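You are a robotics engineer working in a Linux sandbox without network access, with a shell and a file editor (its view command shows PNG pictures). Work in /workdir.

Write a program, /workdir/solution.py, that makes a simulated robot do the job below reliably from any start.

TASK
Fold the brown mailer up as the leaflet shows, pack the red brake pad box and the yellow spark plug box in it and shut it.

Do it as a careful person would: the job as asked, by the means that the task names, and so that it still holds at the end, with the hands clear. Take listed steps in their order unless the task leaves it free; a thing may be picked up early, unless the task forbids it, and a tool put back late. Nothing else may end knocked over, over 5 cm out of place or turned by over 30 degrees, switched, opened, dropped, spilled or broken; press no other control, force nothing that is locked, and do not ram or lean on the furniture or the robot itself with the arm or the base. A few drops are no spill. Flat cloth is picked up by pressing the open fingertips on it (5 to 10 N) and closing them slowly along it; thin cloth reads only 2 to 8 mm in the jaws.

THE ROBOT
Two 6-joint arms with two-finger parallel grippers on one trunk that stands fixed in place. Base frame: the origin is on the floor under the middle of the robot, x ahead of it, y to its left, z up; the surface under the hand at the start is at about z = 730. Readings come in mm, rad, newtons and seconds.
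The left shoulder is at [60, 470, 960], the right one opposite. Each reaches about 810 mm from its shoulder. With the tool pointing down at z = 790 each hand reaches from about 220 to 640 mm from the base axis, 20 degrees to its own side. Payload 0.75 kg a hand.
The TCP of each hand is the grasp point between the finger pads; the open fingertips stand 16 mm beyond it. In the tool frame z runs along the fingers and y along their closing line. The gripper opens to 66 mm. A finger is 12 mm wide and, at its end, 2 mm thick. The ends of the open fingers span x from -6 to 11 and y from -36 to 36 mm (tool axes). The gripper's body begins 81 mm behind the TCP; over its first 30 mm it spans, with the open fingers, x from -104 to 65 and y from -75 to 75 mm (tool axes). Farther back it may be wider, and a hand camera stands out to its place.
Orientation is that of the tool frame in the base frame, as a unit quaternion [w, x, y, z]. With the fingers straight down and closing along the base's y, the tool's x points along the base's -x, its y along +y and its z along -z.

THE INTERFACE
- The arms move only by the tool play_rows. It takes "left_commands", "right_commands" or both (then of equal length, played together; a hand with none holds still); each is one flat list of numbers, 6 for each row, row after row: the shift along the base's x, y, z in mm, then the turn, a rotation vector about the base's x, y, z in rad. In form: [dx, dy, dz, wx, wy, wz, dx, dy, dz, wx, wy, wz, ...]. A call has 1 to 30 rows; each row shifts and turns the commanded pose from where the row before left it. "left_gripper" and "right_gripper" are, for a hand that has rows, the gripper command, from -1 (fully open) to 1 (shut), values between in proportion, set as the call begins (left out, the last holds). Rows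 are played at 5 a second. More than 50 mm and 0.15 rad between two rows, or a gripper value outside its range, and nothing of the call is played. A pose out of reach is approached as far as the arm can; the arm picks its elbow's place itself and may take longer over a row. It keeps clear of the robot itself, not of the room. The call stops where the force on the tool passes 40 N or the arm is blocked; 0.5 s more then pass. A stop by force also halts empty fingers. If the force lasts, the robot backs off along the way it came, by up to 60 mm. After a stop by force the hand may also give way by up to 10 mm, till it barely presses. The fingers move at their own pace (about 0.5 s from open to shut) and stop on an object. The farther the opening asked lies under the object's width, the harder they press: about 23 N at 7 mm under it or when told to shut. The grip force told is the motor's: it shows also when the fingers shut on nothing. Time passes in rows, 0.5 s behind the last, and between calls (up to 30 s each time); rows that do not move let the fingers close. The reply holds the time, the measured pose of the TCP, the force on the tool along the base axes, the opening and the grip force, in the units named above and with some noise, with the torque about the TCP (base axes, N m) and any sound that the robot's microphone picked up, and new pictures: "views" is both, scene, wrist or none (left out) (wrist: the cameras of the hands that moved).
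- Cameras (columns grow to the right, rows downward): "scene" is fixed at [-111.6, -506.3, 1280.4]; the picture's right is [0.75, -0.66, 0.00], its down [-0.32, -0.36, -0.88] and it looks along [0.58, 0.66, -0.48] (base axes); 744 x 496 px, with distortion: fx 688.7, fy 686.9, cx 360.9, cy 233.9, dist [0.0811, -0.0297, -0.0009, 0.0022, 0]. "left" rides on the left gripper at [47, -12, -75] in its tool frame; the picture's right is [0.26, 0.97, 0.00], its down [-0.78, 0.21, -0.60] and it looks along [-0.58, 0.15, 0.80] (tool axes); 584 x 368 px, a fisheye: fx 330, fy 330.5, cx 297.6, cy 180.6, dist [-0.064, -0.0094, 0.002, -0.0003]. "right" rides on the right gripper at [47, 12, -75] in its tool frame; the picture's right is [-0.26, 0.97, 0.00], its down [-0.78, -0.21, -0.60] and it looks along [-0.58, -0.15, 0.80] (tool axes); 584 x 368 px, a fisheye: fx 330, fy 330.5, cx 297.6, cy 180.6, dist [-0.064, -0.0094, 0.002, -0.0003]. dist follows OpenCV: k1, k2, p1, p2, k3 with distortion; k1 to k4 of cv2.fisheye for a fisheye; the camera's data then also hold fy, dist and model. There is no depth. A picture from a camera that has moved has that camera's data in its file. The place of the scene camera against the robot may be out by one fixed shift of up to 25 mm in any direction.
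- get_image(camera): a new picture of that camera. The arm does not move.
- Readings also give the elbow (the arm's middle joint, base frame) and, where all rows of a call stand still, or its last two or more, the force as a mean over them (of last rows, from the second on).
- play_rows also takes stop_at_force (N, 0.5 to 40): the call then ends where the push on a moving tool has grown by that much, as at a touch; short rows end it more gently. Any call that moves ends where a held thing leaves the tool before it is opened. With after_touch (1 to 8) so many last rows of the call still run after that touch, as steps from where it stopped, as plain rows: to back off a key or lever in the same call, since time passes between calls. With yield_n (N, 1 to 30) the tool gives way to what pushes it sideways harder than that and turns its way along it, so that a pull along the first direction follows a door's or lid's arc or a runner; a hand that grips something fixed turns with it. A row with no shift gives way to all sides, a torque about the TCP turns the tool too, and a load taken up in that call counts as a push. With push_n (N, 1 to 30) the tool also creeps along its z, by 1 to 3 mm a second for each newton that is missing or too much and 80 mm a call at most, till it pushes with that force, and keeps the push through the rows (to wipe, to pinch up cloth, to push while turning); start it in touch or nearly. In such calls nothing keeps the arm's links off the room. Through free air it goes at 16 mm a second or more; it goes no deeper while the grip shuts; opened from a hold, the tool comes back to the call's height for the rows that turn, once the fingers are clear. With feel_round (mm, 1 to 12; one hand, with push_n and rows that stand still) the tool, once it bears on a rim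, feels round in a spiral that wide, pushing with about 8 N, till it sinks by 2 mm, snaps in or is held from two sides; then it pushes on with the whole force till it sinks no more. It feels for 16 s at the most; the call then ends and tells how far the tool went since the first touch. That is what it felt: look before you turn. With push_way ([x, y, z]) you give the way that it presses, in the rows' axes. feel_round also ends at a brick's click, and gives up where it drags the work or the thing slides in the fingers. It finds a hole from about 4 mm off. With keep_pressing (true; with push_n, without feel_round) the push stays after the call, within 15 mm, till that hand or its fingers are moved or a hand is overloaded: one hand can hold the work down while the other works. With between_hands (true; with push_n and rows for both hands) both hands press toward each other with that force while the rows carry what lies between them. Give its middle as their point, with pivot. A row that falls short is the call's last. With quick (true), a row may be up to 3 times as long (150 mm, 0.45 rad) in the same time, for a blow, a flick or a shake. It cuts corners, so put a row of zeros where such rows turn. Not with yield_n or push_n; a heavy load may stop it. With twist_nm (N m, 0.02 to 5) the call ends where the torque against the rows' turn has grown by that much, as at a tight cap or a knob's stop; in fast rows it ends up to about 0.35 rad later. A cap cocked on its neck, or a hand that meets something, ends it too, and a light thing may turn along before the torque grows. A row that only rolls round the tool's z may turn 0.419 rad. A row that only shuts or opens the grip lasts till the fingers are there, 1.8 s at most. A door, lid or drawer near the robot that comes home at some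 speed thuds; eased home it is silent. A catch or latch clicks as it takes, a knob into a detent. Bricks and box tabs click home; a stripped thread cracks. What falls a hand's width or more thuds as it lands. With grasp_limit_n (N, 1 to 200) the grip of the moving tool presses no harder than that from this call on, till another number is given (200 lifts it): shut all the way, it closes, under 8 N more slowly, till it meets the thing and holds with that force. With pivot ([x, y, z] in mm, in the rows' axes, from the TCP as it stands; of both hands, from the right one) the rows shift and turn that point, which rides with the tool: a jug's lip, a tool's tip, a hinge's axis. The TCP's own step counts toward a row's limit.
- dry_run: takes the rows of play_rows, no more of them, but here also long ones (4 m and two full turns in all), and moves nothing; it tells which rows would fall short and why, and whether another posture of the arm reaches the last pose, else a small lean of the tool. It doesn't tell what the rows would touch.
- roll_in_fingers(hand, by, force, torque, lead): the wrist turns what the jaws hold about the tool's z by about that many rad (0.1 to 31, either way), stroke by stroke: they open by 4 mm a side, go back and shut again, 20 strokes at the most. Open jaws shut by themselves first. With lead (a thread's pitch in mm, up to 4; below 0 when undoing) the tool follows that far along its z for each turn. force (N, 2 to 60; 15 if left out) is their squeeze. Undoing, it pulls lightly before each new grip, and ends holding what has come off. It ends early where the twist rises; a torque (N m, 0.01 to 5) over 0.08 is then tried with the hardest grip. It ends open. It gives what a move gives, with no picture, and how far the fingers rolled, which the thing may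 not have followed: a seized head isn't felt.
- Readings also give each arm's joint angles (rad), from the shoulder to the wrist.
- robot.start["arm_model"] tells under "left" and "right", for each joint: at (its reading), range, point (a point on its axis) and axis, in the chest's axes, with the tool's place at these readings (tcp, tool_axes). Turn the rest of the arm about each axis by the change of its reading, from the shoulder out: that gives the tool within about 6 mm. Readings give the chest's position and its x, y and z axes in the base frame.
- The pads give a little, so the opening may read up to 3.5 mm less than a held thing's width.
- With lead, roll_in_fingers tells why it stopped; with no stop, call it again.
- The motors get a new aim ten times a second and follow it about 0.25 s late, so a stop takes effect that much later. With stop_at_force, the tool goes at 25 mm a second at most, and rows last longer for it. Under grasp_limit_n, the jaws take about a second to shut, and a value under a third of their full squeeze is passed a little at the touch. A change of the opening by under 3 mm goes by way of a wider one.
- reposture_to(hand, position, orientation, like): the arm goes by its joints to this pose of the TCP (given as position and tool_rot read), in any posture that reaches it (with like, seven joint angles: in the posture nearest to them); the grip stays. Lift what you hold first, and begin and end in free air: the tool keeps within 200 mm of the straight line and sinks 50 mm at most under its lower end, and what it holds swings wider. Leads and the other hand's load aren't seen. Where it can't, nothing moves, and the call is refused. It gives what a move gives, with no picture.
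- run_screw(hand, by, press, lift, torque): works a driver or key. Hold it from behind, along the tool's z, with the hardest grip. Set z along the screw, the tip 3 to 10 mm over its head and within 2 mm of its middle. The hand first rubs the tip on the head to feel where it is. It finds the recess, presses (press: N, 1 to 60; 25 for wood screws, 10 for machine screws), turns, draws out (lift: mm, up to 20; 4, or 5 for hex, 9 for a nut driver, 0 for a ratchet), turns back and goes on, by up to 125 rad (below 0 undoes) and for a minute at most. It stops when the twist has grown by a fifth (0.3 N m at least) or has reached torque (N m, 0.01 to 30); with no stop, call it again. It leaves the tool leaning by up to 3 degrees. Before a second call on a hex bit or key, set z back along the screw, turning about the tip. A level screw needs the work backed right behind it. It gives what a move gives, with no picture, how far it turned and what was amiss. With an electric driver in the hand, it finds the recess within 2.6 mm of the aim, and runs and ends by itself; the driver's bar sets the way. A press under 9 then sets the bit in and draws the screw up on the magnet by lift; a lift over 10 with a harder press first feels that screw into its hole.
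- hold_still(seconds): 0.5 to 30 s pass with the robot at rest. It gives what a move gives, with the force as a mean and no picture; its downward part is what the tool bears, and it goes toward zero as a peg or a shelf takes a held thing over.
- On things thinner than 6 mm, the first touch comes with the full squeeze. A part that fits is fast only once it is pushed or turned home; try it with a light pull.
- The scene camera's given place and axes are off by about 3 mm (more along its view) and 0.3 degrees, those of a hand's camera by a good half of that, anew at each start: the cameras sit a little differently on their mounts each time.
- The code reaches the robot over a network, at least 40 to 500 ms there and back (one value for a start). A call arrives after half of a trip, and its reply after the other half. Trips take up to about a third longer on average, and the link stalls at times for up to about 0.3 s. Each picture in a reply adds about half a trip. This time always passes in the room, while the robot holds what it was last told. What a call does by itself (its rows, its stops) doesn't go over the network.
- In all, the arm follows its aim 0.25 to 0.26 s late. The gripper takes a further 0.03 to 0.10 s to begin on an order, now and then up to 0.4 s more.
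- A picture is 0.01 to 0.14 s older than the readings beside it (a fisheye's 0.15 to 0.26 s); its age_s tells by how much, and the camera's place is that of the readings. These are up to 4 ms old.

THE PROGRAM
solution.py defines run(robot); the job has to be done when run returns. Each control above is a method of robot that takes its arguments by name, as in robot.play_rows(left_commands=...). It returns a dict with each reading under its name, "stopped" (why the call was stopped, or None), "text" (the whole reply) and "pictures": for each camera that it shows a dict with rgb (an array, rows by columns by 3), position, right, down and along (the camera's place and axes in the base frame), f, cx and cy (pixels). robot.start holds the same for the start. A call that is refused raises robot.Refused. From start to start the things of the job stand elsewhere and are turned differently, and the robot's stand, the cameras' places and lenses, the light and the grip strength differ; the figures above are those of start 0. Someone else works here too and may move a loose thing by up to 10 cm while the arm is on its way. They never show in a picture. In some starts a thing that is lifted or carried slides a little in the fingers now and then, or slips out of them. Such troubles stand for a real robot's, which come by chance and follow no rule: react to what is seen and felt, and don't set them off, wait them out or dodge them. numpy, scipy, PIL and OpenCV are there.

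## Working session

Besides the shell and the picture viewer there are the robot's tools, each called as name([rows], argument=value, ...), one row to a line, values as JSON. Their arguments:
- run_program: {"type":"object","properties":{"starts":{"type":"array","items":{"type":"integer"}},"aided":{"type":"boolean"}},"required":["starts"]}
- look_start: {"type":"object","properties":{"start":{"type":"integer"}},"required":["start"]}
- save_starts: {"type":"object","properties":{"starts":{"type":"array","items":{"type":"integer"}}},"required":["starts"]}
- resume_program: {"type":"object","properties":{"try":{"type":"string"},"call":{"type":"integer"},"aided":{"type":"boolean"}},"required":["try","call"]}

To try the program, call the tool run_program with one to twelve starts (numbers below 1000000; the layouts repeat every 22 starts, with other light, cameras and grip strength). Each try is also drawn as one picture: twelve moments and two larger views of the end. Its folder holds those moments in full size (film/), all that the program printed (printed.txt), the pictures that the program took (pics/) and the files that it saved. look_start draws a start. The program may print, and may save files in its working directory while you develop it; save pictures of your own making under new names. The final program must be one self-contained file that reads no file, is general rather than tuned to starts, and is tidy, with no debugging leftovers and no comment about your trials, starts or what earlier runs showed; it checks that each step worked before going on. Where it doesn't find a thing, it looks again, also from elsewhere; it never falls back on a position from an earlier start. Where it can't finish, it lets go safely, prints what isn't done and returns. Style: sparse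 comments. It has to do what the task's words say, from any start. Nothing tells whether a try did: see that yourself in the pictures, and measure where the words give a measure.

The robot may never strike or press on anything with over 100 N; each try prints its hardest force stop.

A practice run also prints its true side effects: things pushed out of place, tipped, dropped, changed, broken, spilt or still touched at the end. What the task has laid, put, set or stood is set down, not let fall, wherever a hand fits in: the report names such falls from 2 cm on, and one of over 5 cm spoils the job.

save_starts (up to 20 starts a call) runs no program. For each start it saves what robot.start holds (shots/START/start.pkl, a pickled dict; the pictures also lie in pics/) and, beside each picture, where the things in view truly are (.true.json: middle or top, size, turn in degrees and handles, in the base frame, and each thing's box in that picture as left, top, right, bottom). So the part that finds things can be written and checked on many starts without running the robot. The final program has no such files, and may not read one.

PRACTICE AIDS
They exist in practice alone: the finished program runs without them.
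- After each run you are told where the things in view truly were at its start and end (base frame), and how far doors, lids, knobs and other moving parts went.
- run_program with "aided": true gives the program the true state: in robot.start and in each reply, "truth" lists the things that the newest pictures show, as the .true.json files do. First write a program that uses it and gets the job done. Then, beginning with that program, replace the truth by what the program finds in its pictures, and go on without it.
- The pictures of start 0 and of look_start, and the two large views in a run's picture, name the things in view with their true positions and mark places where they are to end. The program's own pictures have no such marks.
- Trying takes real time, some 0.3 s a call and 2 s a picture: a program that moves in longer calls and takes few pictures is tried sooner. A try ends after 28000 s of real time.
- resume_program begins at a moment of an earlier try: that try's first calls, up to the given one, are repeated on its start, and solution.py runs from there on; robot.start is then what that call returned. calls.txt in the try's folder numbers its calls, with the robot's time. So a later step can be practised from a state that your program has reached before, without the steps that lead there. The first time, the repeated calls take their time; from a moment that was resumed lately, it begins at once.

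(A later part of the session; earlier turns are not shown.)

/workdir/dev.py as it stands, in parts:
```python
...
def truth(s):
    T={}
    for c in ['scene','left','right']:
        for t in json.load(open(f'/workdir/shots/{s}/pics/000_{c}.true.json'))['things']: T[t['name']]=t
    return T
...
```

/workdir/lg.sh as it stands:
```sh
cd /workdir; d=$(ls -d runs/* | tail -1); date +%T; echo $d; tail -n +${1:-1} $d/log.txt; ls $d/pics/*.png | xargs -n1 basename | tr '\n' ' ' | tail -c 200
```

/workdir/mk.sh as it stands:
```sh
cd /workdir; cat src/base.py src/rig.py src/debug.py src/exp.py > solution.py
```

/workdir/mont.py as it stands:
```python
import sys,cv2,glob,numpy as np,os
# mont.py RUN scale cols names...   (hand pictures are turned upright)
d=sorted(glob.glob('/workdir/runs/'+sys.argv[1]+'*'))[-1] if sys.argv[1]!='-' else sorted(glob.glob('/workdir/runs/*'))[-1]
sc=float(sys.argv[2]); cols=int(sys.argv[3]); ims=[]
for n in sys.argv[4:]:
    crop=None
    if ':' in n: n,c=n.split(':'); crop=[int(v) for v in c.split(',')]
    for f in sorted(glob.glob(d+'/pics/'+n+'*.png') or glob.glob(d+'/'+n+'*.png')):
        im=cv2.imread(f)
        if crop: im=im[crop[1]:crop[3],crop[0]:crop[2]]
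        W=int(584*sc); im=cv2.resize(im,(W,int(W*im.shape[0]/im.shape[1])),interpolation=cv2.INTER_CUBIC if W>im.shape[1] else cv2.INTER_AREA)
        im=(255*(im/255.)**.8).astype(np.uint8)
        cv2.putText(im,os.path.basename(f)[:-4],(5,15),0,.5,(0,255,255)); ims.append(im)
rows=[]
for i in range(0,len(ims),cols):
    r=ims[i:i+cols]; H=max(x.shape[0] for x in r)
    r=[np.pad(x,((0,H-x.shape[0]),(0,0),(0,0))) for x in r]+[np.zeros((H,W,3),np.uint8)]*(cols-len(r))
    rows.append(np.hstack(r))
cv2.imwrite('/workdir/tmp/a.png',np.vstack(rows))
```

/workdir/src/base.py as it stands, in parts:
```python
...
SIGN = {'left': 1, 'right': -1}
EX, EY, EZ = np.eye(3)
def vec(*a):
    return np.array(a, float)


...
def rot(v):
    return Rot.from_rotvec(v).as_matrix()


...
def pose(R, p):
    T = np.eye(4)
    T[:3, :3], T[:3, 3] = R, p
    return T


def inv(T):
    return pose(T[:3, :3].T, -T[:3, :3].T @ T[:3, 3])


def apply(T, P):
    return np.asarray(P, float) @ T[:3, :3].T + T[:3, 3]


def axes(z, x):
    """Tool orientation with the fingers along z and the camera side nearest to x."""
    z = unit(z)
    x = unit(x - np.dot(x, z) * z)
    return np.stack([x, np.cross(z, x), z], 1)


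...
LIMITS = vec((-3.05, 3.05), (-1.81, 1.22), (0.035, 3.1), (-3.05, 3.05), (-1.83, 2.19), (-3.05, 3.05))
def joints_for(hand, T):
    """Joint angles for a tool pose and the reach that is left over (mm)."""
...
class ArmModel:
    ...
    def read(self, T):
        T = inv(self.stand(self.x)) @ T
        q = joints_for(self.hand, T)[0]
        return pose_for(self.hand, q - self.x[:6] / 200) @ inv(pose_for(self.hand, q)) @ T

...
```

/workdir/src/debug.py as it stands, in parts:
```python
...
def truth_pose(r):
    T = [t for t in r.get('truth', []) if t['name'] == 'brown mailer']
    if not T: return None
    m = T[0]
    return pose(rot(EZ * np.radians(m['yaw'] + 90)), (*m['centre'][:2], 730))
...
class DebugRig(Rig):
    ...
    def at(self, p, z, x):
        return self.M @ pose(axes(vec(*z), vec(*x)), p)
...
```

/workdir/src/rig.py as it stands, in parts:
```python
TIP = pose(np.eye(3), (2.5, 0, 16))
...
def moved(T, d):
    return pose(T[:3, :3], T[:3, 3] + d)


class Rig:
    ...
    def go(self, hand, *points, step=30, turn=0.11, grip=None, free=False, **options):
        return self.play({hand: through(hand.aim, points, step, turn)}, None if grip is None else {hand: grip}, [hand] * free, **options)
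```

```bash
cd /workdir && sh lg.sh
```

```text
17:12:34
runs/016_start0
1  l [ 75 110 43] d[-0.3 -1. 1.9] F[ 2 -2 3] o61.9 g0  M326,69,731 -91 t0
2  l [ 75 110 8] d[-1.1 0.8 -1.7] F[-1 1 4] o61.9 g0  M326,69,731 -91 t0
3  l [ 75 110 3] d[-0.9 0.7 0.7] F[-10 8 9] o62.8 g2  M326,69,731 -91 t0
4  l [ 75 110 3] d[ 2.7 -1.1 0.4] F[-9 7 10] o53.5 g1  M326,68,731 -92 t0
5  l [ 75 110 3] d[ 6.3 0.1 -0.1] F[-2 4 8] o33.7 g2  M327,61,731 -93 t0
6  l [ 75 110 6] d[ 5.9 -5.7 -2.1] F[-5 4 10] o18.2 g1  M326,62,731 -93 t0
7 rel l [ 75 110 6] d[ 8.4 -4.4 -0.6] F[-1 2 2] o65.3 g0  M328,42,731 -93 t0
8 rel l [ 75 110 56] d[ 3.6 -2.8 -6.6] F[ 9 -6 -5] o65.5 g0  M327,42,732 -93 t0
9  l [170 103 42] d[-4.4 2.7 -1.5] F[-11 7 3] o65.5 g0  M327,42,732 -93 t0
10  l [170 103 7] d[ 1.5 -0.7 -0.3] F[-4 3 4] o65.5 g0  M327,42,732 -93 t0
11  l [170 103 2] d[ 0.6 -0.8 1.4] F[-12 7 10] o65.9 g1  M327,42,732 -93 t0
12  l [170 103 2] d[1.9 2.3 0.9] F[-11 6 14] o56.9 g2  M327,42,732 -93 t0
13  l [170 103 2] d[2.3 5.8 0.4] F[ 0 0 13] o49.5 g3  M327,42,732 -93 t0
14  l [170 103 7] d[ 5.3 -0.2 -1. ] F[-12 10 10] o44.6 g3  M328,39,732 -94 t0 lw=6
15  l [170 103 11] d[ 6.1 -0.9 -1.8] F[-15 12 13] o44.5 g4  M328,39,732 -95 t0 lw=14
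16  l [170 101 15] d[ 6.2 -0.3 -3.4] F[-12 11 9] o44.6 g4  left hand out of reach, approached as far as the arm can:row 3 (row 3: M328,39,732 -95 t0 lw=18
17  l [170 99 20] d[ 6.2 1.9 -8. ] F[ 16 -12 8] o44.6 g4  left hand out of reach, approached as far as the arm can:row 1 (row 1: M328,39,732 -95 t0 lw=19
18  l [170 96 24] d[ 2.8 5.2 -14.7] F[-11 10 8] o30.4 g0  left hand out of reach, approached as far as the arm can:row 1 (row 1: M327,42,732 -93 t0 lw=3
19 rel l [170 96 24] d[ 6.2 7.7 -10. ] F[ 5 -4 12] o64.4 g0  M328,32,732 -95 t0 lw=2
20 rel l [170 96 74] d[ -3. 7.6 -23.9] F[ 3 -2 -4] o65.7 g0  M324,32,732 -94 t0 lw=3
000_left.png 000_right.png 000_scene.png 006_left.png 017_left.png 
```

```bash
cd /workdir && cat > src/exp.py <<'EOF'
START, STATE = 4, None
def G(o): return 1 - o / 33
def sync(rig):
    M = truth_pose(rig.reply)
    if M is not None: rig.M = M
def crack(rig, L, H, d, X, size, top=28):
    def P(t, o, dz, inset=7):
        t = np.radians(t); e = d * np.cos(t) + EZ * np.sin(t)
        return rig.at(H - d * inset + EZ * (4.5 + dz) + e * (o / 2 + 1), d * np.sin(t) - EZ * np.cos(t), X)
    o = min(size + 6, 60)
    rig.go(L, P(-4, o, 40), grip=G(min(66, o + 9)), free=True, grasp_limit_n=200)
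    rig.go(L, P(-4, o, 6), step=10, free=True)
    rig.go(L, P(-4, o, -2.5), step=4, still=1)
    rig.go(L, L.aim, grip=G(o), still=3, grasp_limit_n=7.9)
    rig.go(L, P(-4, o, -7), step=3)
    rig.go(L, L.aim, P(top / 2, o, -8), turn=.05, grip=G(size - 3), grasp_limit_n=2.5)
    rig.go(L, P(top, o, -8), turn=.05)
    rig.go(L, moved(L.aim, vec(0, 0, 40)), step=10, free=True)
def job(rig):
    L, R = rig.hands
    H, d, X = vec(75, 90, 0), vec(0, 1, 0), (-1, 0, 0)
    crack(rig, L, H, d, X, 47)
    sync(rig)
    rig.tag = 'hold'
    def Q(t, p, o):
        t = np.radians(t); e = -d * np.cos(t) + EZ * np.sin(t)
        return rig.at(H + d * p[0] + EZ * p[1] + e * (o / 2 + 1), -d * np.sin(t) - EZ * np.cos(t), X)
    rig.go(L, Q(55, (60, 30), 40), grip=G(40), free=True, grasp_limit_n=200)
    hold = lambda z: rig.at(vec(75, -10, z), (0, .15, -1), (-1, 0, 0))
    rig.go(R, hold(120), hold(10), grip=1, free=True)
    rig.go(R, hold(-2), step=4, still=1)
    sync(rig)
    rig.tag = 'under'
    rig.go(L, Q(55, (54, 6), 40), step=10, free=True)
    rig.go(L, Q(55, (54, 0), 40), step=3)
    rig.go(L, Q(55, (36, 0.5), 40), step=3, views='wrist')
    for top in (45, 60, 90, 120, 150):
        rig.tag = 'to%d' % top
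        arc = [Q(55, (36 * np.cos(a) + 1.5 * np.sin(a), 1.5 + 36 * np.sin(a) - 1.5 * np.cos(a)), 66 if top < 100 else 66) for a in np.radians(np.arange(10, top + 1, 5))]
        rig.go(L, *arc, grip=-1)
        rig.go(L, *arc[::-1], Q(55, (56, 3), 66))
        rig.go(L, L.aim, still=25)
        rig.go(L, Q(55, (36, 3), 66))
EOF
sh mk.sh
```

```text
(no output)
```

run_program(starts=[4], aided=true)

```text
start 4: the program ran to its end; ended at 114 s after 34 calls; force stops 1, the hardest at 40 N; side effects: mailer back is still touched; picture: runs/017_start4/film.png
truly, at the start (base frame, mm): brown mailer middle [306.0, 24.0, 731.0], turned -98.0 degrees; red brake pad box middle [545.0, -137.0, 741.0], turned 14.0 degrees; brown mailer inside top [310.0, 24.0, 733.0], turned -98.0 degrees; yellow spark plug box middle [524.0, -251.0, 741.0], turned 76.0 degrees; round orange lens middle [405.0, -300.0, 754.0], turned -90.0 degrees; round orange lens middle [305.0, -300.0, 754.0], turned -90.0 degrees; chrome reflector bowl middle [370.0, -385.0, 741.0], turned -90.0 degrees; blue jet kit box middle [324.0, -230.0, 739.0], turned -90.0 degrees; large white bulb middle [280.0, -417.0, 757.0], turned -90.0 degrees; brown mailer left outer wall middle [324.0, 146.0, 731.0], turned to -0.0 degrees (shut 90.0, open 0.0); brown mailer left back ear middle [400.0, 124.0, 731.0], turned to 0.0 degrees (shut 90.0, open 0.0); brown mailer back wall middle [386.0, 13.0, 731.0], turned to -0.0 degrees (shut 90.0, open 0.0); black lamp housing middle [485.0, -435.0, 744.0], turned -90.0 degrees; brown mailer left wall top middle [328.0, 178.0, 731.0], turned to -0.0 degrees (shut 90.0, open 0.0); red reflector button middle [360.0, -457.0, 737.0], turned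 -90.0 degrees; brown mailer left front ear middle [244.0, 147.0, 731.0], turned to -0.0 degrees (shut 90.0, open 0.0)
truly, at the end (base frame, mm): brown mailer middle [315.0, 28.0, 732.0], turned -102.0 degrees; red brake pad box middle [545.0, -137.0, 741.0], turned 14.0 degrees; brown mailer inside top [319.0, 27.0, 733.0], turned -102.0 degrees; yellow spark plug box middle [524.0, -251.0, 741.0], turned 76.0 degrees; brown mailer back wall middle [394.0, 11.0, 731.0], turned to 0.0 degrees (shut 90.0, open 0.0); brown mailer left back ear middle [413.0, 106.0, 753.0], turned to 72.3 degrees (shut 90.0, open 0.0); brown mailer left outer wall middle [341.0, 148.0, 732.0], turned to 0.0 degrees (shut 90.0, open 0.0); brown mailer left wall top middle [348.0, 180.0, 732.0], turned to 0.0 degrees (shut 90.0, open 0.0); brown mailer lid middle [471.0, -6.0, 732.0], turned to 0.0 degrees (shut 90.0, open 0.0); brown mailer left inner wall middle [355.0, 210.0, 732.0], turned to 0.0 degrees (shut 90.0, open 0.0); brown mailer right back ear middle [369.0, -98.0, 732.0], turned to 0.2 degrees (shut 90.0, open 0.0); brown mailer left lid wing middle [493.0, 95.0, 732.0], turned to 0.1 degrees (shut 90.0, open 0.0); brown mailer right lid wing middle [449.0, -106.0, 732.0], turned to 0.1 degrees (shut 90.0, open 0.0); brown mailer right outer wall middle [289.0, -91.0, 732.0], turned to 0.1 degrees (shut 90.0, open 0.0); brown mailer left front ear middle [262.0, 155.0, 732.0], turned to -0.0 degrees (shut 90.0, open 0.0); brown mailer tuck flap middle [545.0, -22.0, 732.0], turned to -0.0 degrees (shut 90.0, open 0.0)
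truly, parts that move: brown mailer left outer wall turns from 90 (shut) to 0 (open) degrees: -0 at the start, -0 to 0.1 on the way, 0 at the end; brown mailer left back ear turns from 90 (shut) to 0 (open) degrees: 0 at the start, 0 to 138.6 on the way, 72.3 at the end; brown mailer back wall turns from 90 (shut) to 0 (open) degrees: -0 at the start, -0 to 0.1 on the way, 0 at the end; brown mailer left wall top turns from 90 (shut) to 0 (open) degrees: -0 at the start, -0 to -0 on the way, 0 at the end; brown mailer left front ear turns from 90 (shut) to 0 (open) degrees: -0 at the start, -0 to -0 on the way, -0 at the end; brown mailer left lid wing turns from 90 (shut) to 0 (open) degrees: 0 at the start, 0 to 0.1 on the way, 0.1 at the end; brown mailer left inner wall turns from 90 (shut) to 0 (open) degrees: -0 at the start, -0 to -0 on the way, 0 at the end; brown mailer lid turns from 90 (shut) to 0 (open) degrees: -0 at the start, -0 to -0 on the way, 0 at the end
```

```bash
cd /workdir && sh lg.sh
```

```text
17:17:47
runs/017_start4
1  l [ 75 110 43] d[ 2.8 -1.9 1.1] F[ 1 -1 4] o62.1 g0  M306,24,731 -98 t0
2  l [ 75 110 9] d[-1.6 0.4 -0.9] F[0 0 3] o62.1 g0  M306,24,731 -98 t0
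3  l [ 75 110 0] d[ 0.6 -0.4 3.4] F[-9 7 12] o62.3 g1  M306,24,731 -98 t0
4  l [ 75 110 0] d[1.8 1.1 2.9] F[-5 2 15] o54.7 g2  M306,24,731 -98 t0
5  l [ 75 110 -4] d[1.9 1. 7.4] F[-7 6 21] o55.0 g4  M306,24,731 -98 t0
6  l [ 75 110 3] d[ 4.3 -1.5 6.3] F[-5 4 9] o43.9 g0  M307,24,732 -99 t0 lbe=1
7  l [ 75 107 9] d[ 3.9 -1.1 5.6] F[-8 10 7] o43.9 g0  M307,24,732 -99 t0 lbe=1
8  l [ 75 107 49] d[-2.1 0.3 -3.6] F[ 9 -11 -5] o44.2 g0  M306,24,732 -99 t0 lbe=1
9 hold l [ 75 138 47] d[1.9 1.5 1.3] F[ 1 -1 2] o40.2 g0  M306,24,732 -99 t0 lbe=1
10 hold r [ 75 -10 10] d[0.4 1.9 5.3] F[2 2 2] o0.0 g26  M306,24,732 -99 t0 lbe=1
11 hold r [ 75 -10 -2] d[1.9 1.3 4.8] F[ -6 -12 10] o0.0 g26  M307,26,732 -99 t0 lbe=1
12 under l [ 75 132 23] d[-1.8 -1.2 0.6] F[-7 3 6] o40.2 g0  M308,27,732 -99 t0 lbe=1
13 under l [ 75 132 17] d[ 2.1 -0.1 1.9] F[-5 3 6] o40.0 g0  M308,27,732 -99 t0 lbe=1
14 under l [ 75 114 18] d[ 8.8 13.1 1.8] F[-11 14 13] o40.0 g0  M309,27,732 -99 t0 lbe=1
15 to45 l [75 97 54] d[ 0.1 -0.2 -2.5] F[-1 1 -6] o66.0 g0  M310,27,732 -100 t0 lbe=1
16 to45 l [ 75 126 31] d[ 2.7 0.2 -0.3] F[2 0 2] o66.0 g0  M310,27,732 -100 t0
17 to45 l [ 75 126 31] d[ 1.4 0.8 -1.1] F[ 1 -1 3] o65.8 g0  M310,28,732 -100 t0
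18 to45 l [ 75 106 31] d[ 5.9 11.9 -0.8] F[-9 11 10] o66.0 g0  M311,27,732 -100 t0
19 to60 l [75 90 60] d[12.4 18. -1.7] F[-3 10 0] o66.0 g0  M314,27,732 -102 t0 lbe=36
20 to60 l [ 75 126 31] d[ 3.4 -1.2 -1. ] F[ 0 -1 3] o66.0 g0  M313,27,732 -102 t0 lbe=11
21 to60 l [ 75 126 31] d[ 2.7 -0.5 -1.1] F[ 2 -1 4] o65.5 g0  M313,27,732 -102 t0 lbe=11
22 to60 l [ 75 106 31] d[-1.7 -2.9 -0.4] F[-6 2 4] o66.0 g0  M313,28,732 -102 t0 lbe=13
23 to90 l [75 72 65] d[ 1.4 1.8 -3.6] F[-7 4 3] o66.0 g0  M313,28,732 -102 t0 lbe=88
24 to90 l [ 75 126 31] d[ 3.4 0.4 -0.8] F[ 2 -2 2] o66.0 g0  M313,28,732 -102 t0 lbe=44
25 to90 l [ 75 126 31] d[ 2.6 0.7 -1. ] F[2 0 2] o65.8 g0  M313,28,732 -102 t0 lbe=44
26 to90 l [ 75 106 31] d[ 0.4 -2.9 0. ] F[-7 3 5] o66.0 g0  M314,28,732 -102 t0 lbe=44
27 to120 l [75 54 61] d[5.9 6.6 0.3] F[-9 10 6] o65.8 g0  M314,28,732 -102 t0 lbe=111
28 to120 l [ 75 126 31] d[ 3.9 -0.7 -0.7] F[0 0 1] o66.0 g0  M314,28,731 -102 t0 lbe=58
29 to120 l [ 75 126 31] d[ 3.3 -0.6 -1.2] F[1 0 4] o65.8 g0  M314,28,731 -102 t0 lbe=58
30 to120 l [ 75 106 31] d[10.2 12. -0.9] F[-5 6 5] o66.0 g0  M314,28,732 -102 t0 lbe=58
31 to150 l [75 40 49] d[13.1 11.9 0.1] F[-7 10 6] o65.3 g0  M315,28,732 -102 t0 lbe=139
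32 to150 l [ 75 126 31] d[ 2.8 -0.3 0. ] F[ 1 -1 4] o66.0 g0  M315,28,732 -102 t0 lbe=72
33 to150 l [ 75 126 31] d[ 1.2 -0. -1.2] F[0 0 3] o65.8 g0  M315,28,731 -102 t0 lbe=72
34 to150 l [ 78 119 30] d[0. 0. 0.] F[ 1 -2 0] o65.8 g0 stopped in row 1 (left hand): the force on the tool passed its limit at 40  M315,28,732 -102 t0 lbe=72
000_left.png 000_right.png 000_scene.png 018_left.png 
```

```bash
cd /workdir
cat > src/exp.py <<'EOF'
START, STATE = 4, ('017_start4', 22)
def G(o): return 1 - o / 33
def sync(rig):
    M = truth_pose(rig.reply)
    if M is not None: rig.M = M
def job(rig):
    L, R = rig.hands
    sync(rig)
    H, d, X = vec(77, 90, 0), vec(0, 1, 0), (-1, 0, 0)
    def Q(t, p, o):
        t = np.radians(t); e = -d * np.cos(t) + EZ * np.sin(t)
        return rig.at(H + d * p[0] + EZ * p[1] + e * (o / 2 + 1), -d * np.sin(t) - EZ * np.cos(t), X)
    A = lambda a, t=55: Q(t, (36 * np.cos(a) + 1.5 * np.sin(a), 1.5 + 36 * np.sin(a) - 1.5 * np.cos(a)), 66)
    arc = [A(a) for a in np.radians(np.arange(30, 91, 5))]
    rig.go(L, *arc)
    rig.go(L, *arc[::-1])
    rig.tag = 'cycles'
    for i in range(4): rig.go(L, *arc[::2], *arc[::-2])
    rig.tag = 'dwell'
    rig.go(L, *arc)
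    rig.robot.hold_still(seconds=30); rig.robot.hold_still(seconds=30)
    rig.go(L, *arc[::-1])
    rig.tag = 'flat'
    arc = [A(np.radians(a), 55 if a < 90 else 55 - (a - 90) * .3) for a in np.arange(30, 181, 10)]
    rig.go(L, *arc, still=2, views='both')
    rig.go(L, moved(L.aim, vec(0, 0, -3)), still=2)
    rig.go(L, *arc[::-1], views='both')
    rig.go(L, L.aim, still=25)
EOF
sh mk.sh
```

```text
(no output)
```

resume_program(try="017_start4", call=22, aided=true)

```text
start 4: the program ran to its end; ended at 165 s after 14 calls; force stops 0; side effects: mailer back is still touched; picture: runs/018_start4/film.png
truly, at the start (base frame, mm): brown mailer middle [306.0, 24.0, 731.0], turned -98.0 degrees; red brake pad box middle [545.0, -137.0, 741.0], turned 14.0 degrees; brown mailer inside top [310.0, 24.0, 733.0], turned -98.0 degrees; yellow spark plug box middle [524.0, -251.0, 741.0], turned 76.0 degrees; round orange lens middle [405.0, -300.0, 754.0], turned -90.0 degrees; round orange lens middle [305.0, -300.0, 754.0], turned -90.0 degrees; chrome reflector bowl middle [370.0, -385.0, 741.0], turned -90.0 degrees; blue jet kit box middle [324.0, -230.0, 739.0], turned -90.0 degrees; large white bulb middle [280.0, -417.0, 757.0], turned -90.0 degrees; brown mailer left outer wall middle [324.0, 146.0, 731.0], turned to -0.0 degrees (shut 90.0, open 0.0); brown mailer left back ear middle [400.0, 124.0, 731.0], turned to 0.0 degrees (shut 90.0, open 0.0); brown mailer back wall middle [386.0, 13.0, 731.0], turned to -0.0 degrees (shut 90.0, open 0.0); black lamp housing middle [485.0, -435.0, 744.0], turned -90.0 degrees; brown mailer left wall top middle [328.0, 178.0, 731.0], turned to -0.0 degrees (shut 90.0, open 0.0);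 red reflector button middle [360.0, -457.0, 737.0], turned -90.0 degrees; brown mailer left front ear middle [244.0, 147.0, 731.0], turned to -0.0 degrees (shut 90.0, open 0.0)
truly, at the end (base frame, mm): brown mailer middle [300.0, 1.0, 732.0], turned -98.0 degrees; red brake pad box middle [547.0, -141.0, 741.0], turned 12.0 degrees; brown mailer inside top [304.0, 0.0, 733.0], turned -98.0 degrees; yellow spark plug box middle [524.0, -251.0, 741.0], turned 76.0 degrees; brown mailer back wall middle [380.0, -10.0, 731.0], turned to 0.0 degrees (shut 90.0, open 0.0); brown mailer left back ear middle [392.0, 91.0, 750.0], turned to 56.4 degrees (shut 90.0, open 0.0); brown mailer lid middle [458.0, -21.0, 731.0], turned to 0.0 degrees (shut 90.0, open 0.0); brown mailer left lid wing middle [472.0, 81.0, 732.0], turned to 0.1 degrees (shut 90.0, open 0.0); brown mailer left wall top middle [321.0, 154.0, 732.0], turned to 0.0 degrees (shut 90.0, open 0.0); brown mailer left outer wall middle [317.0, 122.0, 732.0], turned to 0.1 degrees (shut 90.0, open 0.0); brown mailer left inner wall middle [325.0, 185.0, 732.0], turned to 0.0 degrees (shut 90.0, open 0.0); brown mailer right back ear middle [363.0, -121.0, 732.0], turned to 0.3 degrees (shut 90.0, open 0.0); brown mailer right lid wing middle [445.0, -123.0, 732.0], turned to 0.2 degrees (shut 90.0, open 0.0); brown mailer front wall middle [221.0, 11.0, 732.0], turned to -0.0 degrees (shut 90.0, open 0.0); brown mailer right outer wall middle [284.0, -121.0, 732.0], turned to 0.2 degrees (shut 90.0, open 0.0); brown mailer tuck flap middle [533.0, -31.0, 732.0], turned to -0.0 degrees (shut 90.0, open 0.0)
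truly, parts that move: brown mailer left outer wall turns from 90 (shut) to 0 (open) degrees: -0 at the start, -0 to 0.1 on the way, 0.1 at the end; brown mailer left back ear turns from 90 (shut) to 0 (open) degrees: 0 at the start, 0 to 94.1 on the way, 56.4 at the end; brown mailer back wall turns from 90 (shut) to 0 (open) degrees: -0 at the start, -0 to 0.1 on the way, 0 at the end; brown mailer left wall top turns from 90 (shut) to 0 (open) degrees: -0 at the start, -0 to -0 on the way, 0 at the end; brown mailer left front ear turns from 90 (shut) to 0 (open) degrees: -0 at the start, -0 to -0 on the way, 0 at the end; brown mailer left lid wing turns from 90 (shut) to 0 (open) degrees: 0 at the start, 0 to 0.1 on the way, 0.1 at the end; brown mailer left inner wall turns from 90 (shut) to 0 (open) degrees: -0 at the start, -0 to -0 on the way, 0 at the end; brown mailer lid turns from 90 (shut) to 0 (open) degrees: -0 at the start, -0 to 0.3 on the way, 0 at the end
```

```bash
cd /workdir && sh lg.sh
```

```text
17:29:59
runs/018_start4
23  l [77 72 65] d[ 1.8 3.7 -4.2] F[-2 3 -1] o66.0 g0  M313,28,732 -102 t0 lbe=85
24  l [ 77 102 46] d[ 2.1 -0.7 -0.6] F[2 0 4] o66.0 g0  M313,28,732 -102 t0 lbe=42
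25 cycles l [ 77 102 46] d[ 2. -0.5 -0.7] F[-3 -1 3] o66.0 g0  M313,28,732 -102 t0 lbe=44
26 cycles l [ 77 102 46] d[ 0.5 -0.5 -0.3] F[ 2 -1 4] o66.0 g0  M313,28,732 -102 t0 lbe=44
27 cycles l [ 77 102 46] d[ 1.6 -0.5 -0.6] F[0 0 3] o66.0 g0  M313,28,732 -102 t0 lbe=45
28 cycles l [ 77 102 46] d[ 1.9 -0.9 0.4] F[ 0 -1 3] o66.0 g0  M314,28,731 -102 t0 lbe=46
29 dwell l [77 72 65] d[ 1.5 2.4 -2.8] F[-5 3 -1] o66.0 g0  M314,28,731 -102 t0 lbe=88
30 dwell l [ 77 102 46] d[ 1.6 -0.7 0.5] F[ 1 -1 3] o66.0 g0  M314,29,731 -102 t0 lbe=55
31 flat l [77 24 19] d[22.7 40.1 20.1] F[-12 18 7] o64.9 g0  left hand out of reach, approached as far as the arm can:row 14 (row 1 M320,25,732 -103 t0 lbe=86
32 flat l [77 24 16] d[23. 39.9 23. ] F[-10 18 7] o64.9 g0  M320,25,732 -103 t0 lbe=86
33 flat l [ 77 102 46] d[ 0.2 10.1 22.2] F[ 1 -1 4] o66.0 g0  M300,1,732 -98 t0 lbe=56
34 flat l [ 77 102 46] d[-0.9 10.4 21. ] F[ 0 -1 2] o66.0 g0  M300,1,732 -98 t0 lbe=56
047_left.png 047_scene.png 049_left.png 049_scene.png 
```

```bash
cd /workdir && python3 mont.py - 1.2 2 047_left 047_scene; python3 -c "
import pickle
L=pickle.load(open('runs/018_start4/log.pkl','rb'))
print(L[31]['text'][:900])"
```

```text
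time_s: 152.7
left_position: [423.0, 75.8, 778.0]
left_tool_rot: [-0.01, 0.104, 0.951, -0.29]
left_contact_force: [-7.9, 20.5, 7.0]
left_wrist_torque: [-0.87, 0.36, -0.36]
left_opening: 64.9
left_gripper_force: 0.0
left_joint angles: [0.644, 0.745, 0.0, 1.539, 0.822, 0.731, -0.168]
left_elbow: [258.0, 322.0, 1140.0]
left hand out of reach, approached as far as the arm can: row 14 (row 14: the arm would meet the other arm; short by 6.0 mm and 0.035 rad)
right_position: [392.0, -3.0, 746.8]
right_tool_rot: [0.02, 0.099, 0.993, 0.064]
right_contact_force: [-1.3, -6.3, 10.3]
right_wrist_torque: [1.15, 0.13, -0.19]
right_opening: 0.0
right_gripper_force: 25.4
right_joint angles: [0.942, 0.965, 0.0, 1.082, 0.037, 0.967, 1.122]
right_elbow: [225.1, -243.2, 1081.9]
left joints allow a turn about the tool's z of: [0.0, -2.618]
chest position: [-0.1, 0.2, 960.1]
chest axes: [[1.0, 0.0, 0.0003], [0
```

View /workdir/tmp/a.png

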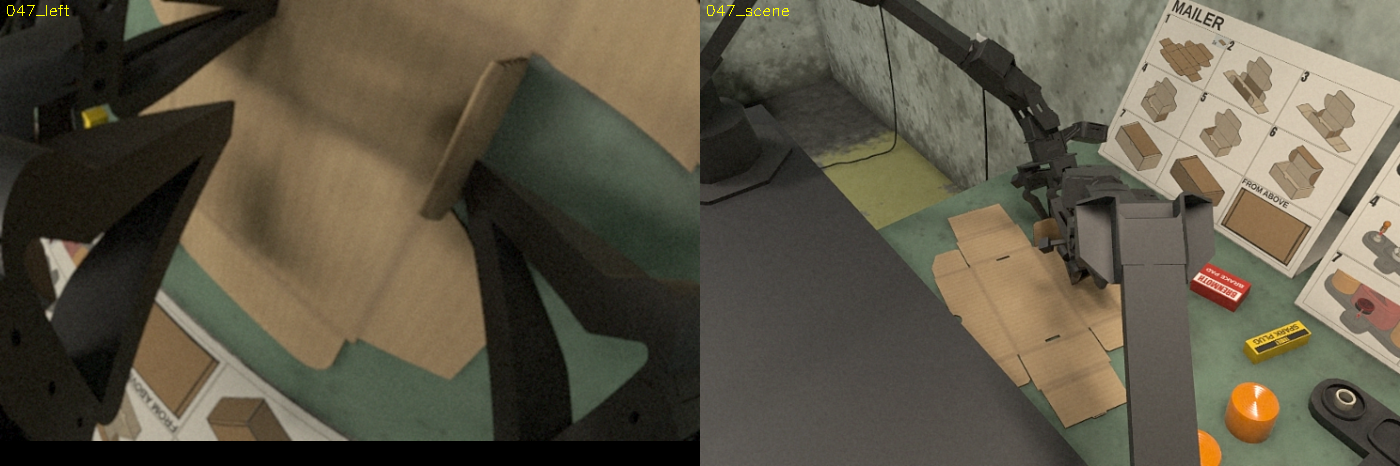

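```bash
cd /workdir
cat > src/mailer.py <<'EOF'


TABLE, CARD = 730, 3.0
WALL_U, EAR_V, SIDE_V, TOP_V, INNER_V, LID_U, WING_V, TUCK_U = 51.5, 90, 93.4, 151.5, 158, 109.5, 81.3, 209.1


def mirrored(half):
    return half + [(u, -v) for u, v in half[::-1]]


def make_panels():
    """name: (parent, point on the crease, way from the crease across the panel, outline in the flat blank)."""
    ear = [(54, 90), (54, 133), (58, 137), (92, 137), (107, 111), (107.5, 90)]
    panels = {
        'floor': (None, None, None, mirrored([(-WALL_U, SIDE_V), (WALL_U, SIDE_V)])),
        'front': ('floor', (-WALL_U, 0), (-1, 0), mirrored([(-100, 3), (-103, 8), (-LID_U, 10), (-LID_U, EAR_V), (-WALL_U, EAR_V)])),
        'back': ('floor', (WALL_U, 0), (1, 0), mirrored([(WALL_U, EAR_V), (LID_U, EAR_V)])),
        'lid': ('back', (LID_U, 0), (1, 0), mirrored([(LID_U, 82.5), (TUCK_U, 82.5)])),
        'tuck': ('lid', (TUCK_U, 0), (1, 0), mirrored([(TUCK_U, 77.5), (244, 77.5), (253, 75), (259.5, 68.5), (262, 59.5)]))}
    for side, s in SIGN.items():
        for name, parent, v, outline in (
                ('front ear', 'front', EAR_V, [(-u, v) for u, v in ear[::-1]]),
                ('back ear', 'back', EAR_V, ear),
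                ('outer', 'floor', SIDE_V, [(-52, SIDE_V), (-52, TOP_V), (52, TOP_V), (52, SIDE_V)]),
                ('top', side + ' outer', TOP_V, [(-49, TOP_V), (-48.5, INNER_V), (48.5, INNER_V), (49, TOP_V)]),
                ('inner', side + ' top', INNER_V, [(-48.5, INNER_V), (-46, 214.5), (-9, 214.5), (-8, 217.5), (8, 217.5), (9, 214.5), (46, 214.5), (48.5, INNER_V)]),
                ('wing', 'lid', WING_V, [(112, WING_V), (112, 88), (116, 99), (124, 110), (138, 122), (155, 131.5), (185.5, 131.5), (203.4, WING_V)])):
            panels[side + ' ' + name] = (parent, (0, s * v), (0, s), [(a, s * b) for a, b in outline[::s]])
    return panels


PANELS = make_panels()
CREASES = list(PANELS)[1:]


def panel_poses(angles):
    """Takes points of the flat blank to the floor's frame, for crease angles in degrees."""
    poses = {'floor': np.eye(4)}
    for name in CREASES:
        parent, point, way, _ = PANELS[name]
        R, p = rot(np.radians(angles.get(name, 0)) * vec(way[1], -way[0], 0)), vec(*point, CARD / 2)
        poses[name] = poses[parent] @ pose(R, p - R @ p)
    return poses
EOF
cat > tmp/chk.py <<'EOF'
import sys; sys.path.insert(0,'/workdir')
for f in ('base','rig','mailer'): exec(open('/workdir/src/%s.py'%f).read())
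from dev import truth
from scipy.spatial import cKDTree, ConvexHull
np.set_printoptions(precision=0,suppress=True,linewidth=200)
def boxpts(x,y,z): return np.array([(a,b,c) for a in x for b in y for c in z],float)
def parts(hand,o):
    s=SIGN[hand]; P={}
    for k in(1,-1):
        P['f%+d'%k]=np.vstack([boxpts((-2,7),(k*o/2,k*(o/2+2)),(16,)),boxpts((-23,21),(k*(o/2+2),k*(o/2+23)),(-35,)),boxpts((-29,25),(k*(o/2+3),k*(o/2+23)),(-50,-75))])
    P['rail']=boxpts((-38,28),(-75,75),(-75,-105)); P['eye']=boxpts((28,65),(-12*s-17,-12*s+17),(-72,-100))
    P['d405']=boxpts((-120,-60),(-23,23),(-95,-140)); P['mount']=boxpts((-60,-30),(-23,23),(-105,-140)); P['motor']=boxpts((-32,32),(-36,36),(-105,-235))
    return {k:v-vec(2.5,0,16) for k,v in P.items()}
_c={}
def cloud(hand,o):
    key=(hand,round(o))
    if key not in _c:
        out={}; rng=np.random.default_rng(0)
        for k,v in parts(hand,round(o)).items():
            h=ConvexHull(v); pts=[v]
            for t in h.simplices:
                a,b,c=v[t]; n=int(max(np.linalg.norm(b-a),np.linalg.norm(c-a),np.linalg.norm(c-b))/5)+1
                pts+= [np.array([a+(b-a)*i/n+(c-a)*j/n for i in range(n+1) for j in range(n+1-i)])]
            out[k]=(np.unique(np.vstack(pts).round(0),axis=0),h.equations)
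        _c[key]=out
    return _c[key]
def panel_cloud(name):
    poly=np.array(PANELS[name][3],np.float32); lo,hi=poly.min(0),poly.max(0)
    g=[(u,v,1.5) for u in np.arange(lo[0],hi[0]+.1,3) for v in np.arange(lo[1],hi[1]+.1,3) if cv2.pointPolygonTest(poly,(float(u),float(v)),False)>=0]
    for a,b in zip(poly,np.roll(poly,1,0)): g+=[(*(a+(b-a)*t),1.5) for t in np.linspace(0,1,int(np.linalg.norm(b-a)/3)+2)]
    return np.array(g)
PC={n:panel_cloud(n) for n in PANELS}
def sdist(P,cl):
    pts,eq=cl; d=(P@eq[:,:3].T+eq[:,3]).max(1); return d.min()
def check(M,angles,hands,near=8,tag=''):
    """hands: {name:(T world, opening)}"""
    out=[]; PP=panel_poses(angles)
    for h,(T,o) in hands.items():
        q,spare=joints_for(h,T@inv(TIP)); cl=cloud(h,o); s='%s reach%d'%(h[0],spare)
        lim=np.minimum(q-LIMITS[:,0],LIMITS[:,1]-q)
        s+=' q4,5,6=%.1f,%.1f,%.1f'%tuple(q[3:])
        if lim.min()<.15: s+=' LIMIT%d'%(lim.argmin()+1)
        for k,c in cl.items():
            W=apply(T,c[0]); ko=np.maximum(W[:,0]-179,W[:,2]-838).min()
            if ko<near+4: s+=' base:%s%d'%(k,ko)
            z=W[:,2].min()-730
            if k[0]!='f' and z<25: s+=' table:%s%d'%(k,z)
            for n in PANELS:
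                d=sdist(apply(inv(T)@M@PP[n],PC[n]),c)-1.5
                if d<(near if k[0]!='f' else 1): s+=' %s/%s=%d'%(k,n.replace(' ','_'),d)
        out.append(s)
    if len(hands)==2:
        (Tl,ol),(Tr,orr)=hands['left'],hands['right']; best=(1e9,)
        for k,c in cloud('left',ol).items():
            for k2,c2 in cloud('right',orr).items():
                d=max(sdist(apply(inv(Tr)@Tl,c[0]),c2),sdist(apply(inv(Tl)@Tr,c2[0]),c)); best=min(best,(d,k,k2))
        if best[0]<40: out.append('hands %d %s/%s'%best)
    print(tag,' | '.join(out))
def frame(x,y,yaw): return pose(rot(EZ*np.radians(yaw)),(x,y,730))
def layout(s):
    m=truth(s)['brown mailer']; return frame(*m['centre'][:2],m['yaw']+90)
def tool(p,shaft,x): return pose(axes(-vec(*shaft),vec(*x)),p)
EOF
cat > tmp/t.py <<'EOF'
exec(open('/workdir/tmp/chk.py').read())
for s in (6,19,12,2,15,10,16,1):
    M=layout(s); print(s,M[:2,3])
    H=M@tool((0,-35,3),(0,-.2,1),(1,0,0))
    check(M,{},{'right':(H,60),'left':(M@tool((170,131.5-12,17),(0,.82,.57),(-1,0,0)),40)},tag=' crack')
    for th in (10,50,90):
        P=panel_poses({'back':th})['back']; t=np.radians(th)
        sh=vec(.3,.83,.47) if th<60 else vec(.25,.8,.55)
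        check(M,{'back':th},{'right':(H,60),'left':(M@tool(apply(P,(51.5+75,72,-3)),sh,(-1,0,0)),0)},tag=' %d'%th)
EOF
python3 tmp/t.py
```

```text
6 [251.   7.]
 crack r reach156 q4,5,6=0.2,0.6,-2.4 f+1/floor=-2 base:d4050 | l reach260 q4,5,6=2.0,0.8,-1.2 f+1/left_wing=-1 table:rail7
 10 r reach156 q4,5,6=0.2,0.6,-2.4 f+1/floor=-2 base:d4050 | l reach209 q4,5,6=1.7,1.0,-1.0 f+1/lid=-2 f+1/left_wing=-9 f-1/lid=-3 f-1/left_wing=-2 table:rail-18 table:d40524
 50 r reach156 q4,5,6=0.2,0.6,-2.4 f+1/floor=-2 base:d4050 | l reach237 q4,5,6=1.7,1.0,-0.9 f+1/lid=-2 f+1/left_wing=-11 f-1/lid=-5 f-1/left_wing=-11 rail/left_wing=7
 90 r reach156 q4,5,6=0.2,0.6,-2.4 f+1/floor=-2 eye/lid=-12 eye/right_wing=-5 base:d4050 | l reach278 q4,5,6=1.8,0.8,-0.9 f+1/lid=-1 f+1/left_wing=-2 f-1/lid=-1 f-1/left_wing=-2 eye/left_wing=7
19 [292. -18.]
 crack r reach174 q4,5,6=0.1,0.6,-1.8 f+1/floor=-2 base:d4050 | l reach46 q4,5,6=1.1,1.1,-0.4 LIMIT2 f+1/left_wing=-1 table:rail7
 10 r reach174 q4,5,6=0.1,0.6,-1.8 f+1/floor=-2 base:d4050 | l reach11 q4,5,6=1.1,1.5,-0.2 LIMIT2 f+1/lid=-2 f+1/left_wing=-9 f-1/lid=-3 f-1/left_wing=-2 table:rail-18 table:d40524
 50 r reach174 q4,5,6=0.1,0.6,-1.8 f+1/floor=-2 base:d4050 | l reach41 q4,5,6=1.1,1.4,-0.3 LIMIT2 f+1/lid=-2 f+1/left_wing=-11 f-1/lid=-5 f-1/left_wing=-11 rail/left_wing=7
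 90 r reach174 q4,5,6=0.1,0.6,-1.8 f+1/floor=-2 eye/lid=-12 eye/right_wing=-5 base:d4050 | l reach98 q4,5,6=1.1,1.2,-0.4 f+1/lid=-1 f+1/left_wing=-2 f-1/lid=-1 f-1/left_wing=-2 eye/left_wing=7
12 [328. -27.]
 crack r reach151 q4,5,6=0.2,0.7,-2.4 f+1/floor=-2 | l reach131 q4,5,6=1.5,0.8,-0.7 f+1/left_wing=-1 table:rail7
 10 r reach151 q4,5,6=0.2,0.7,-2.4 f+1/floor=-2 | l reach85 q4,5,6=1.3,1.1,-0.5 LIMIT2 f+1/lid=-2 f+1/left_wing=-9 f-1/lid=-3 f-1/left_wing=-2 table:rail-18 table:d40524
 50 r reach151 q4,5,6=0.2,0.7,-2.4 f+1/floor=-2 | l reach113 q4,5,6=1.3,1.1,-0.5 f+1/lid=-2 f+1/left_wing=-11 f-1/lid=-5 f-1/left_wing=-11 rail/left_wing=7
 90 r reach151 q4,5,6=0.2,0.7,-2.4 f+1/floor=-2 eye/lid=-12 eye/right_wing=-5 | l reach161 q4,5,6=1.4,0.9,-0.5 f+1/lid=-1 f+1/left_wing=-2 f-1/lid=-1 f-1/left_wing=-2 eye/left_wing=7
2 [372.  30.]
 crack r reach83 q4,5,6=0.1,0.8,-2.2 f+1/floor=-2 | l reach75 q4,5,6=1.2,1.0,-0.5 f+1/left_wing=-1 table:rail7
 10 r reach83 q4,5,6=0.1,0.8,-2.2 f+1/floor=-2 | l reach37 q4,5,6=1.1,1.3,-0.4 LIMIT2 f+1/lid=-2 f+1/left_wing=-9 f-1/lid=-3 f-1/left_wing=-2 table:rail-18 table:d40524
 50 r reach83 q4,5,6=0.1,0.8,-2.2 f+1/floor=-2 | l reach67 q4,5,6=1.2,1.3,-0.4 f+1/lid=-2 f+1/left_wing=-11 f-1/lid=-5 f-1/left_wing=-11 rail/left_wing=7
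 90 r reach83 q4,5,6=0.1,0.8,-2.2 f+1/floor=-2 eye/lid=-12 eye/right_wing=-5 | l reach123 q4,5,6=1.2,1.1,-0.4 f+1/lid=-1 f+1/left_wing=-2 f-1/lid=-1 f-1/left_wing=-2 eye/left_wing=7
15 [378.  48.]
 crack r reach45 q4,5,6=0.2,1.0,-2.6 f+1/floor=-2 | l reach201 q4,5,6=1.7,0.8,-1.0 f+1/left_wing=-1 table:rail7
 10 r reach45 q4,5,6=0.2,1.0,-2.6 f+1/floor=-2 | l reach153 q4,5,6=1.5,1.0,-0.7 f+1/lid=-2 f+1/left_wing=-9 f-1/lid=-3 f-1/left_wing=-2 table:rail-18 table:d40524
 50 r reach45 q4,5,6=0.2,1.0,-2.6 f+1/floor=-2 | l reach181 q4,5,6=1.5,1.0,-0.7 f+1/lid=-2 f+1/left_wing=-11 f-1/lid=-5 f-1/left_wing=-11 rail/left_wing=7
 90 r reach45 q4,5,6=0.2,1.0,-2.6 f+1/floor=-2 eye/lid=-12 eye/right_wing=-5 | l reach226 q4,5,6=1.6,0.9,-0.7 f+1/lid=-1 f+1/left_wing=-2 f-1/lid=-1 f-1/left_wing=-2 eye/left_wing=7
10 [343.  77.]
 crack r reach66 q4,5,6=0.0,0.9,-1.7 f+1/floor=-2 | l reach20 q4,5,6=1.0,1.4,-0.4 LIMIT2 f+1/left_wing=-1 table:rail7
 10 r reach66 q4,5,6=0.0,0.9,-1.7 f+1/floor=-2 | l reach-4 q4,5,6=1.0,1.8,-0.2 LIMIT2 f+1/lid=-2 f+1/left_wing=-9 f-1/lid=-3 f-1/left_wing=-2 table:rail-18 table:d40524
 50 r reach66 q4,5,6=0.0,0.9,-1.7 f+1/floor=-2 | l reach25 q4,5,6=1.0,1.6,-0.4 LIMIT2 f+1/lid=-2 f+1/left_wing=-11 f-1/lid=-5 f-1/left_wing=-11 rail/left_wing=7
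 90 r reach66 q4,5,6=0.0,0.9,-1.7 f+1/floor=-2 eye/lid=-12 eye/right_wing=-5 | l reach86 q4,5,6=1.0,1.4,-0.5 f+1/lid=-1 f+1/left_wing=-2 f-1/lid=-1 f-1/left_wing=-2 eye/left_wing=7
16 [353.  85.]
 crack r reach37 q4,5,6=0.2,1.1,-2.4 f+1/floor=-2 | l reach191 q4,5,6=1.5,0.9,-0.9 f+1/left_wing=-1 table:rail7
 10 r reach37 q4,5,6=0.2,1.1,-2.4 f+1/floor=-2 | l reach148 q4,5,6=1.4,1.1,-0.7 f+1/lid=-2 f+1/left_wing=-9 f-1/lid=-3 f-1/left_wing=-2 table:rail-18 table:d40524
 50 r reach37 q4,5,6=0.2,1.1,-2.4 f+1/floor=-2 | l reach178 q4,5,6=1.4,1.1,-0.7 f+1/lid=-2 f+1/left_wing=-11 f-1/lid=-5 f-1/left_wing=-11 rail/left_wing=7
 90 r reach37 q4,5,6=0.2,1.1,-2.4 f+1/floor=-2 eye/lid=-12 eye/right_wing=-5 | l reach231 q4,5,6=1.4,1.0,-0.7 f+1/lid=-1 f+1/left_wing=-2 f-1/lid=-1 f-1/left_wing=-2 eye/left_wing=7
1 [354.  38.]
 crack r reach51 q4,5,6=0.2,1.1,-2.9 f+1/floor=-2 | l reach301 q4,5,6=2.3,0.8,-1.4 f+1/left_wing=-1 table:rail7
 10 r reach51 q4,5,6=0.2,1.1,-2.9 f+1/floor=-2 | l reach245 q4,5,6=2.0,0.9,-1.1 f+1/lid=-2 f+1/left_wing=-9 f-1/lid=-3 f-1/left_wing=-2 table:rail-18 table:d40524
 50 r reach51 q4,5,6=0.2,1.1,-2.9 f+1/floor=-2 | l reach270 q4,5,6=2.0,0.9,-1.0 f+1/lid=-2 f+1/left_wing=-11 f-1/lid=-5 f-1/left_wing=-11 rail/left_wing=7
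 90 r reach51 q4,5,6=0.2,1.1,-2.9 f+1/floor=-2 eye/lid=-12 eye/right_wing=-5 | l reach298 q4,5,6=2.2,0.7,-1.0 f+1/lid=-1 f+1/left_wing=-2 f-1/lid=-1 f-1/left_wing=-2 eye/left_wing=7
```

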